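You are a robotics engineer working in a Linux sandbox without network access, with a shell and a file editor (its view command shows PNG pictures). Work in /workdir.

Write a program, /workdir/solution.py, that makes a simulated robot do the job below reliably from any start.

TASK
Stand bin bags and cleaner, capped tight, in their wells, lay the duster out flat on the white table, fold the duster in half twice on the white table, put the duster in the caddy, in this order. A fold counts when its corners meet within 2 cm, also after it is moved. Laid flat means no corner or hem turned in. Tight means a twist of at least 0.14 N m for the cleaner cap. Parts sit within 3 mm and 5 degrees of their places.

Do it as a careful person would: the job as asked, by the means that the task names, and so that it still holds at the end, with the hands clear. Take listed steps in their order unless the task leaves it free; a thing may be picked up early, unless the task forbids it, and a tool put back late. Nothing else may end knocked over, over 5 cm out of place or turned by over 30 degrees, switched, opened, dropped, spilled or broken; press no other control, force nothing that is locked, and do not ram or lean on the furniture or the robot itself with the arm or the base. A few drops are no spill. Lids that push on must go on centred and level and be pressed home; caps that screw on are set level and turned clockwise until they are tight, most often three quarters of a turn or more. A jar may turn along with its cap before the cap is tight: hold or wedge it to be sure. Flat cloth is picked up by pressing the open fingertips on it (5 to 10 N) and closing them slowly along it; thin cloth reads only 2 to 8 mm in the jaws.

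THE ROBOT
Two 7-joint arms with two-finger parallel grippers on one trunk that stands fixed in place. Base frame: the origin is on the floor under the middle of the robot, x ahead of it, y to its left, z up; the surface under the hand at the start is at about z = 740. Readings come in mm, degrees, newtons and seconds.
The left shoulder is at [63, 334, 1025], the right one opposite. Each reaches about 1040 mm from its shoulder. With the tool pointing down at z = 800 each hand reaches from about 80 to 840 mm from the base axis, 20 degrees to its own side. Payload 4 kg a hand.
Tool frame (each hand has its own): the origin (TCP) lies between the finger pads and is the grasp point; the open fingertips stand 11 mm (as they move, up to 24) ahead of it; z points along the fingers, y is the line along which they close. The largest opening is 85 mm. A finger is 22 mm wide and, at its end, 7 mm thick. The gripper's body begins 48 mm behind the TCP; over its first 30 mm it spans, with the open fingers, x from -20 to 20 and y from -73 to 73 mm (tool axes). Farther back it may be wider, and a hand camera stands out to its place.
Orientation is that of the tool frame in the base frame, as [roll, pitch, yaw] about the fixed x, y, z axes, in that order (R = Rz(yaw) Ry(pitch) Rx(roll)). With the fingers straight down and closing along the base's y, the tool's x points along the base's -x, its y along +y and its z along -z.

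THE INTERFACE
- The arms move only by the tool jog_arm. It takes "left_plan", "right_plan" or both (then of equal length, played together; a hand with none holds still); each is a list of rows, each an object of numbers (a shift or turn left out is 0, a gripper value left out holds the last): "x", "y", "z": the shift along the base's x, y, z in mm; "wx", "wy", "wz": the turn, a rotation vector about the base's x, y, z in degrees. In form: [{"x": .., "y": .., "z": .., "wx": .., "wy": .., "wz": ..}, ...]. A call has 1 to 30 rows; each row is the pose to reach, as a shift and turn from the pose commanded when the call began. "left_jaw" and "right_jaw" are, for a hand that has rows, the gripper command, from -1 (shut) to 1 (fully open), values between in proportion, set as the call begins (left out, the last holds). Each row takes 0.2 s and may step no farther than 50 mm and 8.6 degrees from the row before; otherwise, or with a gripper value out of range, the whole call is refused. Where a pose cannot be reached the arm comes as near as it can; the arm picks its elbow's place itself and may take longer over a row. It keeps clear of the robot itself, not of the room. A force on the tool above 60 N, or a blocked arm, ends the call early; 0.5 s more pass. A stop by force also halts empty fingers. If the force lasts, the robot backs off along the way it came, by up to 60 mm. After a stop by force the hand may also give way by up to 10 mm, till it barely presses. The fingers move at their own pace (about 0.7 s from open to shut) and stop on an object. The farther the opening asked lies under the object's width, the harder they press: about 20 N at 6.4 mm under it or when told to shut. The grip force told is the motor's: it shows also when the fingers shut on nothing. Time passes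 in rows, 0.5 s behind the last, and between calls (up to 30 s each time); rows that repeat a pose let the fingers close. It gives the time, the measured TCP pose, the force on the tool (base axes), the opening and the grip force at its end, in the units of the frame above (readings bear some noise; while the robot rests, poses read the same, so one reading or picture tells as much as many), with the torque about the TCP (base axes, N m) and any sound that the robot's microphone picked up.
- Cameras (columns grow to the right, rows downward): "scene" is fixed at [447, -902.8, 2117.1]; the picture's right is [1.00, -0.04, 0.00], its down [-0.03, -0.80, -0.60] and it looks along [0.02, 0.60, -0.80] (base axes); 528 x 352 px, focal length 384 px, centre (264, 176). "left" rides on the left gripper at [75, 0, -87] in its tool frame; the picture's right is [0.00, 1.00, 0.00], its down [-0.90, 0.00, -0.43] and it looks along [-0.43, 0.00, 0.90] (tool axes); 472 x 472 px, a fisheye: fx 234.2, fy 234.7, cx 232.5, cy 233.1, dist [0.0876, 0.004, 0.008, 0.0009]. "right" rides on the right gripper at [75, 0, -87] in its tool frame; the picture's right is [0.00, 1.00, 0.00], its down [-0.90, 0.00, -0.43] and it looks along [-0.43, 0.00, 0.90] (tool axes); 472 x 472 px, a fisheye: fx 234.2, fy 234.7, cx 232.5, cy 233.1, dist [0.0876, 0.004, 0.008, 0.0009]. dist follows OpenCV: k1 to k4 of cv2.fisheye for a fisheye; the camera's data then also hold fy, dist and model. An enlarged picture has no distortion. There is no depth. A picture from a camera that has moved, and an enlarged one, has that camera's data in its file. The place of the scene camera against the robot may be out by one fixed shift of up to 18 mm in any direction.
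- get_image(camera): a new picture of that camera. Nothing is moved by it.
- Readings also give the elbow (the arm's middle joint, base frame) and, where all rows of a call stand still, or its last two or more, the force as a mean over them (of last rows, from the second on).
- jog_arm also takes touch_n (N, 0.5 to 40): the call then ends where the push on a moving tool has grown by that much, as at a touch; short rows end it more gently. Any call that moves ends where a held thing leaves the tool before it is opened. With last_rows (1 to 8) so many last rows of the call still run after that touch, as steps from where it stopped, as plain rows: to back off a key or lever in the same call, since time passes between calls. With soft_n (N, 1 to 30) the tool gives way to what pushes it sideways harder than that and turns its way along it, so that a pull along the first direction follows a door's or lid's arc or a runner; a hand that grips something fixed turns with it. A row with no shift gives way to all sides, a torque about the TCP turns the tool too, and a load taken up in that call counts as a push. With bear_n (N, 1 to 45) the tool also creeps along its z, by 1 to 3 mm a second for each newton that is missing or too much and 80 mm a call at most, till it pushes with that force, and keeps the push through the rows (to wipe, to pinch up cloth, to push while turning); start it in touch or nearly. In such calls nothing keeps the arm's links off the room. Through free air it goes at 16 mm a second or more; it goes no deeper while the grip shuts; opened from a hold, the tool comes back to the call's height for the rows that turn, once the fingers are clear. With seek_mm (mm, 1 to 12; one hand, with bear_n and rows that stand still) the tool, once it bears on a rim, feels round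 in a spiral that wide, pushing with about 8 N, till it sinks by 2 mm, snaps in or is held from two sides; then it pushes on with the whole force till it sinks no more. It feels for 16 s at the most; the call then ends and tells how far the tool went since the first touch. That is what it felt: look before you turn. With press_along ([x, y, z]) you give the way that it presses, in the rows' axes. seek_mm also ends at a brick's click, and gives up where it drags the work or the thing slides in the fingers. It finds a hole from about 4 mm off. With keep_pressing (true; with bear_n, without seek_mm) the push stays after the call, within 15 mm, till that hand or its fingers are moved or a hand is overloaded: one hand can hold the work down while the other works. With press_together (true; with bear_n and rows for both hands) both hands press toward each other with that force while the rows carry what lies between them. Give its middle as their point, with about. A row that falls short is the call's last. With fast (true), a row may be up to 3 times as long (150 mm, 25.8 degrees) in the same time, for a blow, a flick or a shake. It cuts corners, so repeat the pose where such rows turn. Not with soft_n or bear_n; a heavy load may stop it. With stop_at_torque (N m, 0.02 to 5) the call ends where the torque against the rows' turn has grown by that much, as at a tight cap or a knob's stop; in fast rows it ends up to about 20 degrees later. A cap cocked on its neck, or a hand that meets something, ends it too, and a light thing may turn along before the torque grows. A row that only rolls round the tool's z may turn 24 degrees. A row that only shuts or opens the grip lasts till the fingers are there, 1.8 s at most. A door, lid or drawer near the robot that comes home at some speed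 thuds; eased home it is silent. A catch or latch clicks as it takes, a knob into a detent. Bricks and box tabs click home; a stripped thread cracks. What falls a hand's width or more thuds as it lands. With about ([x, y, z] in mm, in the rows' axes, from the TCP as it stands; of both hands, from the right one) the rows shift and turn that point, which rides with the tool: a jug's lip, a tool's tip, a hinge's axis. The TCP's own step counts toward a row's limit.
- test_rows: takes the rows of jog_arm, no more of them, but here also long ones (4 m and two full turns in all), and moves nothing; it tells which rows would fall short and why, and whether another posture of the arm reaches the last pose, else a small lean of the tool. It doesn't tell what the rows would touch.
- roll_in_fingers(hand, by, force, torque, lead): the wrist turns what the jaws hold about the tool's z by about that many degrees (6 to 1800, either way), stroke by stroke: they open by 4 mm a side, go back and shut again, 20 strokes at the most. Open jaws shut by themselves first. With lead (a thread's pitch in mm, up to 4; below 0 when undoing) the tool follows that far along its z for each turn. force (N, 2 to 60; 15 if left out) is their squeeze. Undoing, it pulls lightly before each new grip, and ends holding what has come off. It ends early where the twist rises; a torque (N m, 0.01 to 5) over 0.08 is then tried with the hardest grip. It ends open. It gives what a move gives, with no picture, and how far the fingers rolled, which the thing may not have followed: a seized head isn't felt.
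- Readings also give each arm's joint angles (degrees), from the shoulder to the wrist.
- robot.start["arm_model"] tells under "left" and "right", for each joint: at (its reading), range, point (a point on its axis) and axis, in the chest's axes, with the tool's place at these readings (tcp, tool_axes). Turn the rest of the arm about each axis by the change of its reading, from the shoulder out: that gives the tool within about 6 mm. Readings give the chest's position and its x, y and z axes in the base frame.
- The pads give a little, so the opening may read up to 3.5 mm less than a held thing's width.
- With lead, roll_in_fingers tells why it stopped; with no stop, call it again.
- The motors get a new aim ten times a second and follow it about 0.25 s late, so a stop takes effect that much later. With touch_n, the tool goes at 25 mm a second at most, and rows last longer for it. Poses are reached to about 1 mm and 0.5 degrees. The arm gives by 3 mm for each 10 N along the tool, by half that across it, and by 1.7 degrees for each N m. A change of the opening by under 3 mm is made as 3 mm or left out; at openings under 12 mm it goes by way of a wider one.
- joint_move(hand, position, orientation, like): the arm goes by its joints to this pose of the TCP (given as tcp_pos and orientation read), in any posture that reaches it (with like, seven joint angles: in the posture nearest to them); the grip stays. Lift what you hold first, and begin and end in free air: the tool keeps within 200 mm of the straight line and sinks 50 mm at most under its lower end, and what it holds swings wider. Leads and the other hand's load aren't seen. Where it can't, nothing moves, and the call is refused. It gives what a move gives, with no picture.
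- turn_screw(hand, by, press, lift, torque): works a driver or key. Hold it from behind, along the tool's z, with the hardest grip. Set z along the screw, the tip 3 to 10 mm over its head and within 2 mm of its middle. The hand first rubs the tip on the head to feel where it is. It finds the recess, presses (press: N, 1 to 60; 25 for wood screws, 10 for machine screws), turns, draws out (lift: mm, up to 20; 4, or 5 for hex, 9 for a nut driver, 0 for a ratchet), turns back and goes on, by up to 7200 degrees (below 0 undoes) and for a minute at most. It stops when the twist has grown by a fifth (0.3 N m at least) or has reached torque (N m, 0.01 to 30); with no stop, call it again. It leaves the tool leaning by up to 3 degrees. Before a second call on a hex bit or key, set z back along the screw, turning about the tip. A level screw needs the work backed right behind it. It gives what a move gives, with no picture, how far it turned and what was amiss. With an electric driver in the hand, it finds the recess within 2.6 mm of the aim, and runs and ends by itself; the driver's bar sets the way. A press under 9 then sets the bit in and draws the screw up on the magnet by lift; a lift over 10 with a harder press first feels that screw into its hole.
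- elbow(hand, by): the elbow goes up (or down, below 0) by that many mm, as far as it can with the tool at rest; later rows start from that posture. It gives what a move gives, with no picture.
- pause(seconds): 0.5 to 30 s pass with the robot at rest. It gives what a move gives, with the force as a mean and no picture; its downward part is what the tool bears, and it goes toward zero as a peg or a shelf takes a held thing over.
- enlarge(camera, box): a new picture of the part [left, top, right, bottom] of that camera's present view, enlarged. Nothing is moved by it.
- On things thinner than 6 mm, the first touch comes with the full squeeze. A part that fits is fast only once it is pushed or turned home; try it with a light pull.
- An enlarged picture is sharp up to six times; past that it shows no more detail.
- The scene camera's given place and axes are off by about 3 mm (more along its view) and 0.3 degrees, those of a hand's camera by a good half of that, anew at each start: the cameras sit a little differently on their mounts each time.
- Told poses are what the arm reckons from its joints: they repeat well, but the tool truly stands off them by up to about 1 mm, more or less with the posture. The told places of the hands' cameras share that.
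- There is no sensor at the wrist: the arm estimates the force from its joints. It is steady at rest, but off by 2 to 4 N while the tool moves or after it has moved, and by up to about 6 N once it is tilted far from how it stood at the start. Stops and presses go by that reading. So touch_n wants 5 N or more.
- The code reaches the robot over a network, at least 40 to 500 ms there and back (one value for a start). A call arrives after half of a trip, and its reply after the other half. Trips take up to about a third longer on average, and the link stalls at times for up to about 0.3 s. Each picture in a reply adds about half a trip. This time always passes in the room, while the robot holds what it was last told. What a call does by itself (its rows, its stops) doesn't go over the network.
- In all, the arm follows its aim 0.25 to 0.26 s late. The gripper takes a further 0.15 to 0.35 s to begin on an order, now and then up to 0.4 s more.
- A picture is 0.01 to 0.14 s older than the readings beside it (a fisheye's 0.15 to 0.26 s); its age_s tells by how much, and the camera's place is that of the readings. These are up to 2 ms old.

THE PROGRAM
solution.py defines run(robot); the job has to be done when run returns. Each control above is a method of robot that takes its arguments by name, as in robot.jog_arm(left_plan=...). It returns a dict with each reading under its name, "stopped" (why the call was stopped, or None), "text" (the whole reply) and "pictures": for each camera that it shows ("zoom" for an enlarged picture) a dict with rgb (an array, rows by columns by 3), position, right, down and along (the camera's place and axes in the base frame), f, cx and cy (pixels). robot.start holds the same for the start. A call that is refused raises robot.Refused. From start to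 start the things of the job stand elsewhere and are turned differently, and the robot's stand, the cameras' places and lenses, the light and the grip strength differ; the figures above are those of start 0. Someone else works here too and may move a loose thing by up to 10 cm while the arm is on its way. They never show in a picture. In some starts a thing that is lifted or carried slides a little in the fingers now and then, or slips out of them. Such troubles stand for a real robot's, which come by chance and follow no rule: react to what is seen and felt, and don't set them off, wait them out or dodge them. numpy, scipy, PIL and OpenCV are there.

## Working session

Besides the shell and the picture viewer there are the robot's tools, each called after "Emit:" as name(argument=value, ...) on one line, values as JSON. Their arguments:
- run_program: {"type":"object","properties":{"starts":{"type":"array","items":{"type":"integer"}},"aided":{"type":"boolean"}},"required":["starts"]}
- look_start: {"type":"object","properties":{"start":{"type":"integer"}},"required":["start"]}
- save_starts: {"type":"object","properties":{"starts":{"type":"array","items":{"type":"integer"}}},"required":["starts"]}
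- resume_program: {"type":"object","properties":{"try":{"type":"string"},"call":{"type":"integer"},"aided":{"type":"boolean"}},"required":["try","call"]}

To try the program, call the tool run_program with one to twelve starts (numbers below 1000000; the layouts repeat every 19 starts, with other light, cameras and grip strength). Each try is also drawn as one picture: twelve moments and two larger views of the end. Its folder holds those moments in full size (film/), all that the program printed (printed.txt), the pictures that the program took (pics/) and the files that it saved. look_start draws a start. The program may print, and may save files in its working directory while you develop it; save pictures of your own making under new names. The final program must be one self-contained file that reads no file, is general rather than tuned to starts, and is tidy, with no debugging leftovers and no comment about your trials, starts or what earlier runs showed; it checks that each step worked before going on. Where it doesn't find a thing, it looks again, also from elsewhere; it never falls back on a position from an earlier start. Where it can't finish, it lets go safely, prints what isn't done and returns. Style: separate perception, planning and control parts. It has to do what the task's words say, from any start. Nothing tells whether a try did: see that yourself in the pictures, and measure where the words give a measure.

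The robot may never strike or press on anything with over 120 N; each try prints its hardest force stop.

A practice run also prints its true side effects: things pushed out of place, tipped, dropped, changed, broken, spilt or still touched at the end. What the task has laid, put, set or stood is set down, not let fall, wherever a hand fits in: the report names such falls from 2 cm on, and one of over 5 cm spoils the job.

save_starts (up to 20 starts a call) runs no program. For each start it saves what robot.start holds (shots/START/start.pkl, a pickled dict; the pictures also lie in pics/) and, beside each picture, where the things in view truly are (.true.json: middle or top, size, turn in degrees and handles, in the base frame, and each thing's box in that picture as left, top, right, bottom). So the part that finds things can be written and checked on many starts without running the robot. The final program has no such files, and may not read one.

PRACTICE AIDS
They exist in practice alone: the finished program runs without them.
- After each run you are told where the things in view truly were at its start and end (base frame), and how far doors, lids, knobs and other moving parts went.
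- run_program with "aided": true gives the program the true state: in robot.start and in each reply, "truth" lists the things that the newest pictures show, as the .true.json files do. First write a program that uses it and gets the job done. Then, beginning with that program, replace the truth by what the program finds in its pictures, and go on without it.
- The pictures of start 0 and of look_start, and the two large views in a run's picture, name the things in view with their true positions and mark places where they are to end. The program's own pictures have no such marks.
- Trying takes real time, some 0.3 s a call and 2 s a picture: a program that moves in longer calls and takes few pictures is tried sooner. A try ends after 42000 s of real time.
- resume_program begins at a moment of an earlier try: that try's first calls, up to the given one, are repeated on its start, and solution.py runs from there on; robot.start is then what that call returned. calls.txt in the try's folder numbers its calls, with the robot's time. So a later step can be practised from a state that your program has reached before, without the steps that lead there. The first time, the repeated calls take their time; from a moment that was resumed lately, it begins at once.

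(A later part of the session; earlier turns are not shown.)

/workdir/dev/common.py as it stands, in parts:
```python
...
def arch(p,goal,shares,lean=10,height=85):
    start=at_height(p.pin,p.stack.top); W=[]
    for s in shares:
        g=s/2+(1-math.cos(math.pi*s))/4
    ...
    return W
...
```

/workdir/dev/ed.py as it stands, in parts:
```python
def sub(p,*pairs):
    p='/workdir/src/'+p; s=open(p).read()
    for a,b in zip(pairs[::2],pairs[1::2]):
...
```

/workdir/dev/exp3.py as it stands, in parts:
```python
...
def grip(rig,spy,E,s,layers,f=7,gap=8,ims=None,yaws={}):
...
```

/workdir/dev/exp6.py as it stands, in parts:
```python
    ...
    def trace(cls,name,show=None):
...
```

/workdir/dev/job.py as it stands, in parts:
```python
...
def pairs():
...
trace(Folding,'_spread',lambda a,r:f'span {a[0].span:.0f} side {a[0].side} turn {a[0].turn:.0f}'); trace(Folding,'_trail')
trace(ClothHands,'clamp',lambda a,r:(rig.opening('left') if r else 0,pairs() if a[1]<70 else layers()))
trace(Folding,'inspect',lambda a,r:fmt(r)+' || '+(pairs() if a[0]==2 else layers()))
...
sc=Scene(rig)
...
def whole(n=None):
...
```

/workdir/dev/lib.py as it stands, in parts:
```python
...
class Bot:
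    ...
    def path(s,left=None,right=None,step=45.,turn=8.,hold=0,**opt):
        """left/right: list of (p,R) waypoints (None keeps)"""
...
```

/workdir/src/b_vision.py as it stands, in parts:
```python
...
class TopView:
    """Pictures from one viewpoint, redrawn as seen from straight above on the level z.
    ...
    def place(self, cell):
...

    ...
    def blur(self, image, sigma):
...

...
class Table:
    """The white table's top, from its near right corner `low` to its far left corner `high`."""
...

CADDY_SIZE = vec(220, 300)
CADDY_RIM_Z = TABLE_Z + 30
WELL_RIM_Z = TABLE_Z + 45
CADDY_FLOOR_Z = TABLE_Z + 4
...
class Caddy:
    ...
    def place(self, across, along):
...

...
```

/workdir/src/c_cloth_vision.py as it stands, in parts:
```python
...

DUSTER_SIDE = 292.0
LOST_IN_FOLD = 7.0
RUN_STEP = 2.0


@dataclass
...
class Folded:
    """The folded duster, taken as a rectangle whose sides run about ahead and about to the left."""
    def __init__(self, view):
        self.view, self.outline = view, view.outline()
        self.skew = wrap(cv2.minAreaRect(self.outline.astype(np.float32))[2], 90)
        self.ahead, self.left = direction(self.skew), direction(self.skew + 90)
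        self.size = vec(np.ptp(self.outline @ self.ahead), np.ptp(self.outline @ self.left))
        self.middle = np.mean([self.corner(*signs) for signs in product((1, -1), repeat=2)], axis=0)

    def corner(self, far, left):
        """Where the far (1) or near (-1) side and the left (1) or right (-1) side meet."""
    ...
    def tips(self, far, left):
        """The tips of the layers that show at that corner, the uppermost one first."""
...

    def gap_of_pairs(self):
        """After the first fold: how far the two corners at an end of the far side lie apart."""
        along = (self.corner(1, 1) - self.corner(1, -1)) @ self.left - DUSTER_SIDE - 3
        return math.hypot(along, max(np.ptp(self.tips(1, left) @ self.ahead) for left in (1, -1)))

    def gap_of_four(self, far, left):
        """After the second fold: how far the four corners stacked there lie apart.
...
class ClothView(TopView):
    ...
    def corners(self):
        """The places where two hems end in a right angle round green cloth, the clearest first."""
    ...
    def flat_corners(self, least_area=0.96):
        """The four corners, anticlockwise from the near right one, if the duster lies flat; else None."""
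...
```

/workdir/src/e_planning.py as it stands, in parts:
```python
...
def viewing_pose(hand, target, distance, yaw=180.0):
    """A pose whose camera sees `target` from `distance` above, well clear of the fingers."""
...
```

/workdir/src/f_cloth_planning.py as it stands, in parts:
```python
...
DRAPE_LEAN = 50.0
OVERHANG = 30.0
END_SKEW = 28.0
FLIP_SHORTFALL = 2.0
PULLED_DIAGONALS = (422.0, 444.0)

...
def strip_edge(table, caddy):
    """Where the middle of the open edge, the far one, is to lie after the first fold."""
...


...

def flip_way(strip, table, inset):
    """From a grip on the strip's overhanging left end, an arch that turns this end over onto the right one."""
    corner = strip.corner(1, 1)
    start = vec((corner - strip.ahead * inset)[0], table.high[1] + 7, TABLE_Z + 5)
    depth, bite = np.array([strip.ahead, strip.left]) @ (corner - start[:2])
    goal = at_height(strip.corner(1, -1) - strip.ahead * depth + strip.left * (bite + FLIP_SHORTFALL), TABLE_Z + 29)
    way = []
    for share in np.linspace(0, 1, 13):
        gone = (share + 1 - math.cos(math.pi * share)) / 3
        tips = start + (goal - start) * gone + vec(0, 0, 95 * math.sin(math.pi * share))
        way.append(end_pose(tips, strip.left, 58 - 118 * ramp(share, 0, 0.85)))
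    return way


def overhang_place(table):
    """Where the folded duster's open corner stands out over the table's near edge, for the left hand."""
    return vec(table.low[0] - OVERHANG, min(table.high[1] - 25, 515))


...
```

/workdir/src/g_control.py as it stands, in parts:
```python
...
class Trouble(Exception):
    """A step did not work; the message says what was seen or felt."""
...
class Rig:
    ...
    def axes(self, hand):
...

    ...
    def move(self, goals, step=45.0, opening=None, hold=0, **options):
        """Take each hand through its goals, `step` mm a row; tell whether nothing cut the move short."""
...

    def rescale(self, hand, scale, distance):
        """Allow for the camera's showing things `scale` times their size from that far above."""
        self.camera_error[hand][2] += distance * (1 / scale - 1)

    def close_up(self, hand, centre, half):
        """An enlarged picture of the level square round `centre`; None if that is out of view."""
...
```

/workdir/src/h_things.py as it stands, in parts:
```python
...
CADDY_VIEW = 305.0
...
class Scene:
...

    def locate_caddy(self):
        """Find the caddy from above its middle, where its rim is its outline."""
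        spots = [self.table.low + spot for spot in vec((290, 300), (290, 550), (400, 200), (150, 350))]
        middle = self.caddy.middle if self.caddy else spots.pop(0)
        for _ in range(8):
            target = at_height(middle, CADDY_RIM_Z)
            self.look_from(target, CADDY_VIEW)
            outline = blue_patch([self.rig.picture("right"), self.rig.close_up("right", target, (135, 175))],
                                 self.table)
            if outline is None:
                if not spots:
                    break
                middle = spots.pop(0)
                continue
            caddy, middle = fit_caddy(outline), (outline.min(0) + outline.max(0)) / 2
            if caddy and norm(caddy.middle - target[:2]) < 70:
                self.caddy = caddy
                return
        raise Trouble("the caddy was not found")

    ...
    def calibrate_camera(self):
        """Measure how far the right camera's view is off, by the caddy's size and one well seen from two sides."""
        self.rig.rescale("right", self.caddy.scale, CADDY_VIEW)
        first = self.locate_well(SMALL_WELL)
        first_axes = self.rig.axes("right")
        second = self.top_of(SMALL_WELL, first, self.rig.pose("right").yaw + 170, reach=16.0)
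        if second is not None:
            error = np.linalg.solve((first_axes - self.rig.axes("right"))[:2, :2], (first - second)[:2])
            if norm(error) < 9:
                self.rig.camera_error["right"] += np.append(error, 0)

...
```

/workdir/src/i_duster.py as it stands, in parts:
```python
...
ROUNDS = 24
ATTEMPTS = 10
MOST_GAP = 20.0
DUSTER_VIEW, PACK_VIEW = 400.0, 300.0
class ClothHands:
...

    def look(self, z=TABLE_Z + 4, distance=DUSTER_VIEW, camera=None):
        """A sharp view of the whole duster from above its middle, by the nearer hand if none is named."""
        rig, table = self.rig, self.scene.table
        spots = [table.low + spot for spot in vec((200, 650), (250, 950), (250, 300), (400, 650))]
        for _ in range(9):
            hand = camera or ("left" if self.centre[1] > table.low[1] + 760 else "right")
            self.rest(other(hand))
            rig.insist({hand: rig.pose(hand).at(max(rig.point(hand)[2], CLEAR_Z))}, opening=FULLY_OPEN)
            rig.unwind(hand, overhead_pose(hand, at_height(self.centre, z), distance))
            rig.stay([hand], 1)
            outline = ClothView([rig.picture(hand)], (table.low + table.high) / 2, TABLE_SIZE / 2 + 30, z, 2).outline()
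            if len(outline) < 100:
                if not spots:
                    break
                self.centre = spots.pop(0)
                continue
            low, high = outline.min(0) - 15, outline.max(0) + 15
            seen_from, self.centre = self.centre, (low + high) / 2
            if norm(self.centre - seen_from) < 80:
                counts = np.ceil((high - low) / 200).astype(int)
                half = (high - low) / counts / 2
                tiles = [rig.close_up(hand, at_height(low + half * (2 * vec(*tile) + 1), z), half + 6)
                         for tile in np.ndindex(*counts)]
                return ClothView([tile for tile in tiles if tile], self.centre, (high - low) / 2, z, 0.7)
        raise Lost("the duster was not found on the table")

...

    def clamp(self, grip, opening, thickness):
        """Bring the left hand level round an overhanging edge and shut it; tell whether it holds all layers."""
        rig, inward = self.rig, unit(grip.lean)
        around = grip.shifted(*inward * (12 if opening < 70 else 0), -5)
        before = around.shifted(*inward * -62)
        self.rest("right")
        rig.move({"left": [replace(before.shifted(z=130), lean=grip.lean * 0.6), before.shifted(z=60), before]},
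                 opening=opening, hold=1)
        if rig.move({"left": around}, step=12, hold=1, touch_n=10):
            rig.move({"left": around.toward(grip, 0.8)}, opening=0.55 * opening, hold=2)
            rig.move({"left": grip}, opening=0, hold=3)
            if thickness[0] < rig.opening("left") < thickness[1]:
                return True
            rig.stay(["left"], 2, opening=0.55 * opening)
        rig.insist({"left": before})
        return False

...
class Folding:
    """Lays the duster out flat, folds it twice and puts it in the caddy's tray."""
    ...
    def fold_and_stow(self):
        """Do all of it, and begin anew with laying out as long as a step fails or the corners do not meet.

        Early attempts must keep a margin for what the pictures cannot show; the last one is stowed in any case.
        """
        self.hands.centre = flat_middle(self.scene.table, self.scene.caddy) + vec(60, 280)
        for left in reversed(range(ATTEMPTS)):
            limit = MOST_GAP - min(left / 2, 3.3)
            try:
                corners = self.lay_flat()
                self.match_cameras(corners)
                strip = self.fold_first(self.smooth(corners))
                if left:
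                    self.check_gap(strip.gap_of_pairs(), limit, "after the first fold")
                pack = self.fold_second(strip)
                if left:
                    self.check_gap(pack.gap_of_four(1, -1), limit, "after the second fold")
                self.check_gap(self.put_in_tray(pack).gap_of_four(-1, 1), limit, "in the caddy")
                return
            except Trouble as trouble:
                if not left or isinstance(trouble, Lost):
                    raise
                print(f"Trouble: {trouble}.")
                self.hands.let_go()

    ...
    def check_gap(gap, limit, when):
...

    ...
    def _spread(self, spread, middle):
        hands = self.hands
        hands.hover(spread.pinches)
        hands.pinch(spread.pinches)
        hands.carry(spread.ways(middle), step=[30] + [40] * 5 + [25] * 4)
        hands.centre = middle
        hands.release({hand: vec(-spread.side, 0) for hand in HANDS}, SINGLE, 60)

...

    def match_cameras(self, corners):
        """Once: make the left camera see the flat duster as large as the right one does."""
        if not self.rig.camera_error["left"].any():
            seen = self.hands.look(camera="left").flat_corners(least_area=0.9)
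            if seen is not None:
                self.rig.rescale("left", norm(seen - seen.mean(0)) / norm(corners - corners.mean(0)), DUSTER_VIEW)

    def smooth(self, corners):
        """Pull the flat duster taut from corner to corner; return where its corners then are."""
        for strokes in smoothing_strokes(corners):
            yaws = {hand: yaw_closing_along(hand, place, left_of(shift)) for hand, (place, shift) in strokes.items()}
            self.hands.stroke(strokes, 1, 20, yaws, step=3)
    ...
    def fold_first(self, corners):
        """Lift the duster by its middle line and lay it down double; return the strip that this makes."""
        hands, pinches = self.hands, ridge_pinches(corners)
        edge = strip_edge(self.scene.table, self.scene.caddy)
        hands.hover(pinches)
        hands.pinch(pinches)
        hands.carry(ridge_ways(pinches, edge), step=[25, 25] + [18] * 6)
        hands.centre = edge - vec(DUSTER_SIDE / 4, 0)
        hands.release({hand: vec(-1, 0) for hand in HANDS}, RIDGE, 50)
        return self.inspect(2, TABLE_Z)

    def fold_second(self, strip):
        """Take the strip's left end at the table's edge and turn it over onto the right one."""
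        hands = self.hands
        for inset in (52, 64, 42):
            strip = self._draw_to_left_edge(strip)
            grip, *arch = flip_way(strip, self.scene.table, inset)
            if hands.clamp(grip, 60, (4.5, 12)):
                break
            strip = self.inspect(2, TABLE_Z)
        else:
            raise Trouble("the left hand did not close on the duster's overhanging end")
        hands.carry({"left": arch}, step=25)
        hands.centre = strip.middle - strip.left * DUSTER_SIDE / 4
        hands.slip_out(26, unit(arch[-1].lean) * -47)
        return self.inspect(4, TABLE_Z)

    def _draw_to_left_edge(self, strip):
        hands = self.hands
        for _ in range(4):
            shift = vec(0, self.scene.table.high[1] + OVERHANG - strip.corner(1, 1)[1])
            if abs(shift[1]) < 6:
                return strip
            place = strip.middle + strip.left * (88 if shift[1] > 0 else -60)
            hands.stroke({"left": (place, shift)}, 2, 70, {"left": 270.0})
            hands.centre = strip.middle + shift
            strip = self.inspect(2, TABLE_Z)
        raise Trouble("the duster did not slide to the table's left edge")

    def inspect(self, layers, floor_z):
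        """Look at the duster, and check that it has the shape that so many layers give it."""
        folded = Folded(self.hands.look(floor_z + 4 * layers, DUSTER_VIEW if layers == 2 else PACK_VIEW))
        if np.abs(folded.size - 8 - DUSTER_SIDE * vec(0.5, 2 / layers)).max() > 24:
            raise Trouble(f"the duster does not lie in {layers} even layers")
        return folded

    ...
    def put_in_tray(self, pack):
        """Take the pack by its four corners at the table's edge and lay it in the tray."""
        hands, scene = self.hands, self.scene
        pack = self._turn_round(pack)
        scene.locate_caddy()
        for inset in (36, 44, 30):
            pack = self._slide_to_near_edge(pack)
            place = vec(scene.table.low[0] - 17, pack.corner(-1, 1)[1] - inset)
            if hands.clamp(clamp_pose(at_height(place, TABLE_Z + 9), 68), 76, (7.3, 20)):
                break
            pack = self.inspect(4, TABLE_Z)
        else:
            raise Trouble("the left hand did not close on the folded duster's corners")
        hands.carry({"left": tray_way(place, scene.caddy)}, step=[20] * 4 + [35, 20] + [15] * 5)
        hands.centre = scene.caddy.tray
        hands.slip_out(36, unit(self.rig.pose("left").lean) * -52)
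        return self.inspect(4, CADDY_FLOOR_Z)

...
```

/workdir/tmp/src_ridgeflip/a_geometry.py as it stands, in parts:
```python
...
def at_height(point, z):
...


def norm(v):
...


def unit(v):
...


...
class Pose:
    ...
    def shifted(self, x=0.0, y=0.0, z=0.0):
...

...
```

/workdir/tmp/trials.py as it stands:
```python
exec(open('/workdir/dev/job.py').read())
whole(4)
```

View /workdir/tmp/a.png

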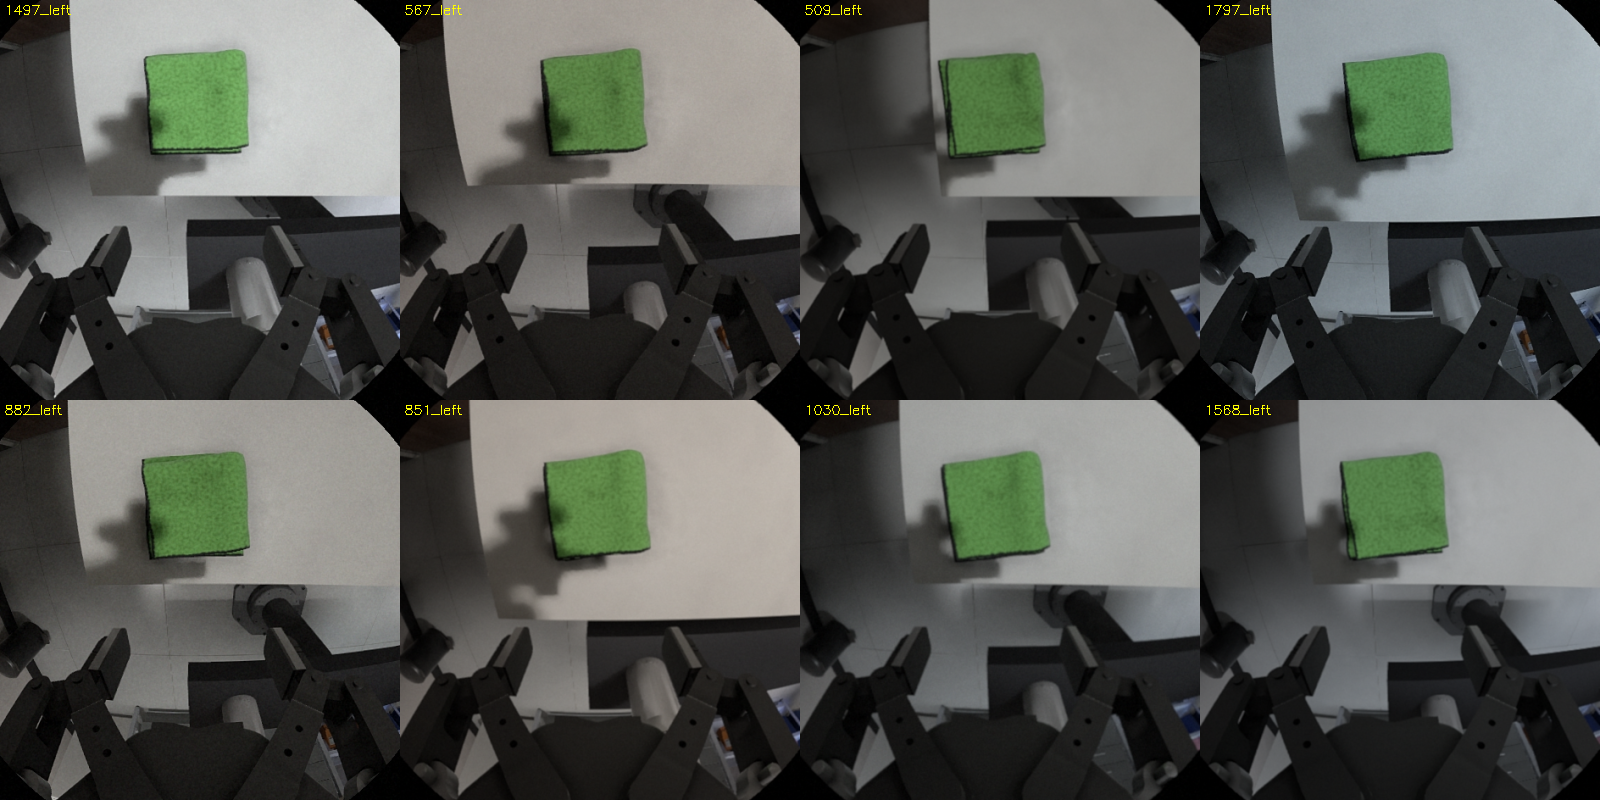

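```bash
cd /workdir && cp -r src tmp/src_091 && cat dev/ed.py && python3 - <<'E'
import sys; sys.path.insert(0,'dev')
from ed import sub
sub('src/b_vision.py','''CADDY_SIZE = vec(220, 300)
''','''def find_left_edge(camera, near):
    """The y of the table's left edge, from a close view of it from straight above."""
    view = TopView([camera], near, (70, 10), TABLE_Z, 0.5)
    rise = np.abs(np.gradient(np.log(view.blur(view.rgb.mean(-1), 1) + 10), axis=1))
    return view.place((0, np.median(rise, axis=0).argmax()))[1]


CADDY_SIZE = vec(220, 300)
''')
sub('src/g_control.py','''    def rescale(self, hand, scale, distance):
        """Allow for the camera's showing things `scale` times their size from that far above."""
        self.camera_error[hand][2] += distance * (1 / scale - 1)
''','''    def correct_camera(self, hand, distance, scale, shift=(0, 0)):
        """Allow for the camera's showing things shifted and `scale` times their size from that far above."""
        self.camera_error[hand] += self.axes(hand).T @ vec(*shift, distance * (1 - 1 / scale))
''')
sub('src/h_things.py','self.rig.rescale("right", self.caddy.scale, CADDY_VIEW)','self.rig.correct_camera("right", CADDY_VIEW, self.caddy.scale)')
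sub('src/h_things.py','''    def locate_caddy(self):
''','''    def measure_left_edge(self, x):
        near = vec(x, self.table.high[1], TABLE_Z)
        self.rig.move({"left": viewing_pose("left", near, 350)}, hold=1)
        shift = vec(0, find_left_edge(self.rig.close_up("left", near, (75, 25)), near) - near[1])
        self.table = Table(self.table.low + shift, self.table.high + shift)

    def locate_caddy(self):
''')
sub('src/i_duster.py','''    def match_cameras(self, corners):
        """Once: make the left camera see the flat duster as large as the right one does."""
        if not self.rig.camera_error["left"].any():
            seen = self.hands.look(camera="left").flat_corners(least_area=0.9)
            if seen is not None:
                self.rig.rescale("left", norm(seen - seen.mean(0)) / norm(corners - corners.mean(0)), DUSTER_VIEW)
''','''    def match_cameras(self, corners):
        """Once: make the left camera see the flat duster as the right one does, then measure the table with it."""
        rig, scene = self.rig, self.scene
        if rig.camera_error["left"].any():
            return
        seen = self.hands.look(camera="left").flat_corners(least_area=0.9)
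        if seen is not None:
            scale = norm(seen - seen.mean(0)) / norm(corners - corners.mean(0))
            rig.correct_camera("left", DUSTER_VIEW, scale, (seen - corners).mean(0))
            scene.measure_left_edge(strip_edge(scene.table, scene.caddy)[0] - 40)
''')
sub('src/i_duster.py','''    def look(self, z=TABLE_Z + 4, distance=DUSTER_VIEW, camera=None):
        """A sharp view of the whole duster from above its middle, by the nearer hand if none is named."""''',
'''    def look(self, z=TABLE_Z + 4, distance=DUSTER_VIEW, aside=(0, 0), camera=None):
        """A sharp view of the whole duster from above, `aside` of its middle, by the nearer hand if none is named."""''')
sub('src/i_duster.py','at_height(self.centre, z), distance))','at_height(self.centre + aside, z), distance))')
sub('src/i_duster.py','''    def inspect(self, layers, floor_z):
        """Look at the duster, and check that it has the shape that so many layers give it."""
        folded = Folded(self.hands.look(floor_z + 4 * layers, DUSTER_VIEW if layers == 2 else PACK_VIEW))
''','''    def inspect(self, layers, floor_z=TABLE_Z, corner=(0, 0)):
        """Look at the duster from above its middle or a corner, and check the shape that so many layers give it."""
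        distance = DUSTER_VIEW if layers == 2 else PACK_VIEW
        folded = Folded(self.hands.look(floor_z + 4 * layers, distance, corner * vec(55, 72)))
''')
s=open('src/i_duster.py').read().replace('self.inspect(2, TABLE_Z)','self.inspect(2)').replace('self.inspect(4, TABLE_Z)','self.inspect(4)')
open('src/i_duster.py','w').write(s)
sub('src/i_duster.py','''        hands = self.hands
        for inset in (52, 64, 42):
            strip = self._draw_to_left_edge(strip)
            grip, *arch = flip_way(strip, self.scene.table, inset)
            if hands.clamp(grip, 60, (4.5, 12)):''','''        hands, length = self.hands, strip.length
        for inset in (52, 64, 42):
            strip = self._draw_to_left_edge(strip, length)
            grip, *arch = flip_way(strip, length, self.scene.table, inset)
            if hands.clamp(grip, 70, (4.5, 12), overreach=16):''')
sub('src/i_duster.py','''unit(arch[-1].lean) * -47)
        return self.inspect(4)''','''unit(arch[-1].lean) * -47)
        return self.inspect(4, corner=FAR_RIGHT)''')
sub('src/i_duster.py','''    def _draw_to_left_edge(self, strip):
        hands = self.hands
        for _ in range(4):
            shift = vec(0, self.scene.table.high[1] + OVERHANG - strip.corner(1, 1)[1])
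            if abs(shift[1]) < 6:''','''    def _draw_to_left_edge(self, strip, length):
        """Slide the strip till its left end overhangs; that end may droop, so the right one is watched."""
        hands = self.hands
        for _ in range(4):
            shift = vec(0, self.scene.table.high[1] + END_OVERHANG - length - strip.corner(1, -1)[1])
            if abs(shift[1]) < 5:''')
sub('src/i_duster.py','return self.inspect(4, CADDY_FLOOR_Z)','return self.inspect(4, CADDY_FLOOR_Z, NEAR_LEFT)')
sub('src/i_duster.py','''    def clamp(self, grip, opening, thickness):''','''    def clamp(self, grip, opening, thickness, overreach=0):''')
sub('src/i_duster.py','around = grip.shifted(*inward * (12 if opening < 70 else 0), -5)','around = grip.shifted(*inward * overreach, -6)')
sub('src/i_duster.py','''            limit = MOST_GAP - min(left / 2, 3.3)
''','''            limit = MOST_GAP - min(left / 2, 4)
''')
sub('src/i_duster.py','self.check_gap(strip.gap_of_pairs(), limit, "after the first fold")','self.check_gap(strip.gap_of_pairs(), limit - 3, "after the first fold")')
sub('src/i_duster.py','self.check_gap(pack.gap_of_four(1, -1), limit, "after the second fold")','self.check_gap(pack.gap_of_four(*FAR_RIGHT), MOST_GAP - 1, "after the second fold")')
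sub('src/i_duster.py','.gap_of_four(-1, 1), limit','.gap_of_four(*NEAR_LEFT), limit')
sub('src/i_duster.py','ATTEMPTS = 10\n','ATTEMPTS = 14\n')
sub('src/c_cloth_vision.py','RUN_STEP = 2.0\n','RUN_STEP = 2.0\nFAR_RIGHT, NEAR_LEFT = (1, -1), (-1, 1)\n')
sub('src/c_cloth_vision.py','LOST_IN_FOLD = 7.0','LOST_IN_FOLD = 5.5')
sub('src/c_cloth_vision.py','''for signs in product((1, -1), repeat=2)], axis=0)
''','''for signs in product((1, -1), repeat=2)], axis=0)
        self.length = (self.corner(1, 1) - self.corner(1, -1)) @ self.left
''')
sub('src/c_cloth_vision.py','''        along = (self.corner(1, 1) - self.corner(1, -1)) @ self.left - DUSTER_SIDE - 3
        return math.hypot(along, max(np.ptp(self.tips(1, left) @ self.ahead) for left in (1, -1)))
''','''        across = max(np.ptp(self.tips(1, left) @ self.ahead) for left in (1, -1))
        return math.hypot(self.length - EVEN_STRIP, across)
''')
sub('src/c_cloth_vision.py','DUSTER_SIDE = 292.0\n','DUSTER_SIDE = 292.0\nEVEN_STRIP = DUSTER_SIDE + 3\n')
sub('src/f_cloth_planning.py','''OVERHANG = 30.0
END_SKEW = 28.0
FLIP_SHORTFALL = 2.0
''','''END_OVERHANG, PACK_OVERHANG = 27.0, 30.0
END_SKEW = 28.0
SPRING_BACK = 4.0
''')
sub('src/f_cloth_planning.py','table.low[0] - OVERHANG','table.low[0] - PACK_OVERHANG')
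sub('src/f_cloth_planning.py','def flip_way(strip, table, inset):','def flip_way(strip, length, table, inset):')
sub('src/f_cloth_planning.py','table.high[1] + 7, TABLE_Z + 5)','table.high[1] + 6, TABLE_Z + 5)')
sub('src/f_cloth_planning.py','''    goal = at_height(strip.corner(1, -1) - strip.ahead * depth + strip.left * (bite + FLIP_SHORTFALL), TABLE_Z + 29)
''','''    short_of_end = bite + (length - EVEN_STRIP) / 2 - SPRING_BACK
    goal = at_height(strip.corner(1, -1) - strip.ahead * depth + strip.left * short_of_end, TABLE_Z + 29)
''')
E
cat >> dev/job.py <<'E'
trace(Scene,'measure_left_edge',lambda a,r:sc.table)
def cycles(n):
    """n times all the way into the tray, whatever the gaps"""
    def check(gap,limit,when):
        if when=='in the caddy': raise Trouble(f"the duster's corners lie about {gap:.0f} mm apart {when}")
        spy.say(f"The duster's corners meet within about {gap:.0f} mm {when}.")
    Folding.check_gap=staticmethod(check); whole(n)
E
printf "exec(open('/workdir/dev/job.py').read())\ncycles(3)\n" > tmp/trials.py; sh dev/build.sh; sh dev/stub.sh
```

```text
def sub(p,*pairs):
    p='/workdir/src/'+p; s=open(p).read()
    for a,b in zip(pairs[::2],pairs[1::2]):
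        assert s.count(a)==1,(p,a,s.count(a)); s=s.replace(a,b)
    open(p,'w').write(s)
2145 solution.py
Traceback (most recent call last):
  File "<stdin>", line 3, in <module>
  File "/workdir/dev/ed.py", line 2, in sub
    p='/workdir/src/'+p; s=open(p).read()
                           ~~~~^^^
FileNotFoundError: [Errno 2] No such file or directory: '/workdir/src/src/b_vision.py'
```

```bash
cd /workdir && python3 - <<'E'
import sys; sys.path.insert(0,'dev')
from ed import sub
sub('b_vision.py','''CADDY_SIZE = vec(220, 300)
''','''def find_left_edge(camera, near):
    """The y of the table's left edge, from a close view of it from straight above."""
    view = TopView([camera], near, (70, 10), TABLE_Z, 0.5)
    rise = np.abs(np.gradient(np.log(view.blur(view.rgb.mean(-1), 1) + 10), axis=1))
    return view.place((0, np.median(rise, axis=0).argmax()))[1]


CADDY_SIZE = vec(220, 300)
''')
sub('g_control.py','''    def rescale(self, hand, scale, distance):
        """Allow for the camera's showing things `scale` times their size from that far above."""
        self.camera_error[hand][2] += distance * (1 / scale - 1)
''','''    def correct_camera(self, hand, distance, scale, shift=(0, 0)):
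        """Allow for the camera's showing things shifted and `scale` times their size from that far above."""
        self.camera_error[hand] += self.axes(hand).T @ vec(*shift, distance * (1 - 1 / scale))
''')
sub('h_things.py','self.rig.rescale("right", self.caddy.scale, CADDY_VIEW)','self.rig.correct_camera("right", CADDY_VIEW, self.caddy.scale)')
sub('h_things.py','''    def locate_caddy(self):
''','''    def measure_left_edge(self, x):
        near = vec(x, self.table.high[1], TABLE_Z)
        self.rig.move({"left": viewing_pose("left", near, 350)}, hold=1)
        shift = vec(0, find_left_edge(self.rig.close_up("left", near, (75, 25)), near) - near[1])
        self.table = Table(self.table.low + shift, self.table.high + shift)

    def locate_caddy(self):
''')
sub('i_duster.py','''    def match_cameras(self, corners):
        """Once: make the left camera see the flat duster as large as the right one does."""
        if not self.rig.camera_error["left"].any():
            seen = self.hands.look(camera="left").flat_corners(least_area=0.9)
            if seen is not None:
                self.rig.rescale("left", norm(seen - seen.mean(0)) / norm(corners - corners.mean(0)), DUSTER_VIEW)
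''','''    def match_cameras(self, corners):
        """Once: make the left camera see the flat duster as the right one does, then measure the table with it."""
        rig, scene = self.rig, self.scene
        if rig.camera_error["left"].any():
            return
        seen = self.hands.look(camera="left").flat_corners(least_area=0.9)
        if seen is not None:
            scale = norm(seen - seen.mean(0)) / norm(corners - corners.mean(0))
            rig.correct_camera("left", DUSTER_VIEW, scale, (seen - corners).mean(0))
            scene.measure_left_edge(strip_edge(scene.table, scene.caddy)[0] - 40)
''')
sub('i_duster.py','''    def look(self, z=TABLE_Z + 4, distance=DUSTER_VIEW, camera=None):
        """A sharp view of the whole duster from above its middle, by the nearer hand if none is named."""''',
'''    def look(self, z=TABLE_Z + 4, distance=DUSTER_VIEW, aside=(0, 0), camera=None):
        """A sharp view of the whole duster from above, `aside` of its middle, by the nearer hand if none is named."""''')
sub('i_duster.py','at_height(self.centre, z), distance))','at_height(self.centre + aside, z), distance))')
sub('i_duster.py','''    def inspect(self, layers, floor_z):
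        """Look at the duster, and check that it has the shape that so many layers give it."""
        folded = Folded(self.hands.look(floor_z + 4 * layers, DUSTER_VIEW if layers == 2 else PACK_VIEW))
''','''    def inspect(self, layers, floor_z=TABLE_Z, corner=(0, 0)):
        """Look at the duster from above its middle or a corner, and check the shape that so many layers give it."""
        distance = DUSTER_VIEW if layers == 2 else PACK_VIEW
        folded = Folded(self.hands.look(floor_z + 4 * layers, distance, corner * vec(55, 72)))
''')
s=open('src/i_duster.py').read().replace('self.inspect(2, TABLE_Z)','self.inspect(2)').replace('self.inspect(4, TABLE_Z)','self.inspect(4)')
open('src/i_duster.py','w').write(s)
sub('i_duster.py','''        hands = self.hands
        for inset in (52, 64, 42):
            strip = self._draw_to_left_edge(strip)
            grip, *arch = flip_way(strip, self.scene.table, inset)
            if hands.clamp(grip, 60, (4.5, 12)):''','''        hands, length = self.hands, strip.length
        for inset in (52, 64, 42):
            strip = self._draw_to_left_edge(strip, length)
            grip, *arch = flip_way(strip, length, self.scene.table, inset)
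            if hands.clamp(grip, 70, (4.5, 12), overreach=16):''')
sub('i_duster.py','''unit(arch[-1].lean) * -47)
        return self.inspect(4)''','''unit(arch[-1].lean) * -47)
        return self.inspect(4, corner=FAR_RIGHT)''')
sub('i_duster.py','''    def _draw_to_left_edge(self, strip):
        hands = self.hands
        for _ in range(4):
            shift = vec(0, self.scene.table.high[1] + OVERHANG - strip.corner(1, 1)[1])
            if abs(shift[1]) < 6:''','''    def _draw_to_left_edge(self, strip, length):
        """Slide the strip till its left end overhangs; that end may droop, so the right one is watched."""
        hands = self.hands
        for _ in range(4):
            shift = vec(0, self.scene.table.high[1] + END_OVERHANG - length - strip.corner(1, -1)[1])
            if abs(shift[1]) < 5:''')
sub('i_duster.py','return self.inspect(4, CADDY_FLOOR_Z)','return self.inspect(4, CADDY_FLOOR_Z, NEAR_LEFT)')
sub('i_duster.py','''    def clamp(self, grip, opening, thickness):''','''    def clamp(self, grip, opening, thickness, overreach=0):''')
sub('i_duster.py','around = grip.shifted(*inward * (12 if opening < 70 else 0), -5)','around = grip.shifted(*inward * overreach, -6)')
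sub('i_duster.py','''            limit = MOST_GAP - min(left / 2, 3.3)
''','''            limit = MOST_GAP - min(left / 2, 4)
''')
sub('i_duster.py','self.check_gap(strip.gap_of_pairs(), limit, "after the first fold")','self.check_gap(strip.gap_of_pairs(), limit - 3, "after the first fold")')
sub('i_duster.py','self.check_gap(pack.gap_of_four(1, -1), limit, "after the second fold")','self.check_gap(pack.gap_of_four(*FAR_RIGHT), MOST_GAP - 1, "after the second fold")')
sub('i_duster.py','.gap_of_four(-1, 1), limit','.gap_of_four(*NEAR_LEFT), limit')
sub('i_duster.py','ATTEMPTS = 10\n','ATTEMPTS = 14\n')
sub('c_cloth_vision.py','RUN_STEP = 2.0\n','RUN_STEP = 2.0\nFAR_RIGHT, NEAR_LEFT = (1, -1), (-1, 1)\n')
sub('c_cloth_vision.py','LOST_IN_FOLD = 7.0','LOST_IN_FOLD = 5.5')
sub('c_cloth_vision.py','''for signs in product((1, -1), repeat=2)], axis=0)
''','''for signs in product((1, -1), repeat=2)], axis=0)
        self.length = (self.corner(1, 1) - self.corner(1, -1)) @ self.left
''')
sub('c_cloth_vision.py','''        along = (self.corner(1, 1) - self.corner(1, -1)) @ self.left - DUSTER_SIDE - 3
        return math.hypot(along, max(np.ptp(self.tips(1, left) @ self.ahead) for left in (1, -1)))
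''','''        across = max(np.ptp(self.tips(1, left) @ self.ahead) for left in (1, -1))
        return math.hypot(self.length - EVEN_STRIP, across)
''')
sub('c_cloth_vision.py','DUSTER_SIDE = 292.0\n','DUSTER_SIDE = 292.0\nEVEN_STRIP = DUSTER_SIDE + 3\n')
sub('f_cloth_planning.py','''OVERHANG = 30.0
END_SKEW = 28.0
FLIP_SHORTFALL = 2.0
''','''END_OVERHANG, PACK_OVERHANG = 27.0, 30.0
END_SKEW = 28.0
SPRING_BACK = 4.0
''')
sub('f_cloth_planning.py','table.low[0] - OVERHANG','table.low[0] - PACK_OVERHANG')
sub('f_cloth_planning.py','def flip_way(strip, table, inset):','def flip_way(strip, length, table, inset):')
sub('f_cloth_planning.py','table.high[1] + 7, TABLE_Z + 5)','table.high[1] + 6, TABLE_Z + 5)')
sub('f_cloth_planning.py','''    goal = at_height(strip.corner(1, -1) - strip.ahead * depth + strip.left * (bite + FLIP_SHORTFALL), TABLE_Z + 29)
''','''    short_of_end = bite + (length - EVEN_STRIP) / 2 - SPRING_BACK
    goal = at_height(strip.corner(1, -1) - strip.ahead * depth + strip.left * short_of_end, TABLE_Z + 29)
''')
s=open('dev/job.py').read().replace("pairs() if a[1]<70","pairs() if a[1]<74"); open('dev/job.py','w').write(s)
E
tail -9 dev/job.py; cat tmp/trials.py; sh dev/build.sh; sh dev/stub.sh
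```

```text
        spy.say('RIGID',sc.table,sc.caddy,rig.camera_error); self.hands.centre=flat_middle(sc.table,sc.caddy)+vec(60,280); self.hands.look()
    Folding.fold_and_stow=only; S.Rig=lambda r:rig; S.Scene=lambda r:sc; S.run(spy)
trace(Scene,'measure_left_edge',lambda a,r:sc.table)
def cycles(n):
    """n times all the way into the tray, whatever the gaps"""
    def check(gap,limit,when):
        if when=='in the caddy': raise Trouble(f"the duster's corners lie about {gap:.0f} mm apart {when}")
        spy.say(f"The duster's corners meet within about {gap:.0f} mm {when}.")
    Folding.check_gap=staticmethod(check); whole(n)
exec(open('/workdir/dev/job.py').read())
cycles(3)
2168 solution.py
```

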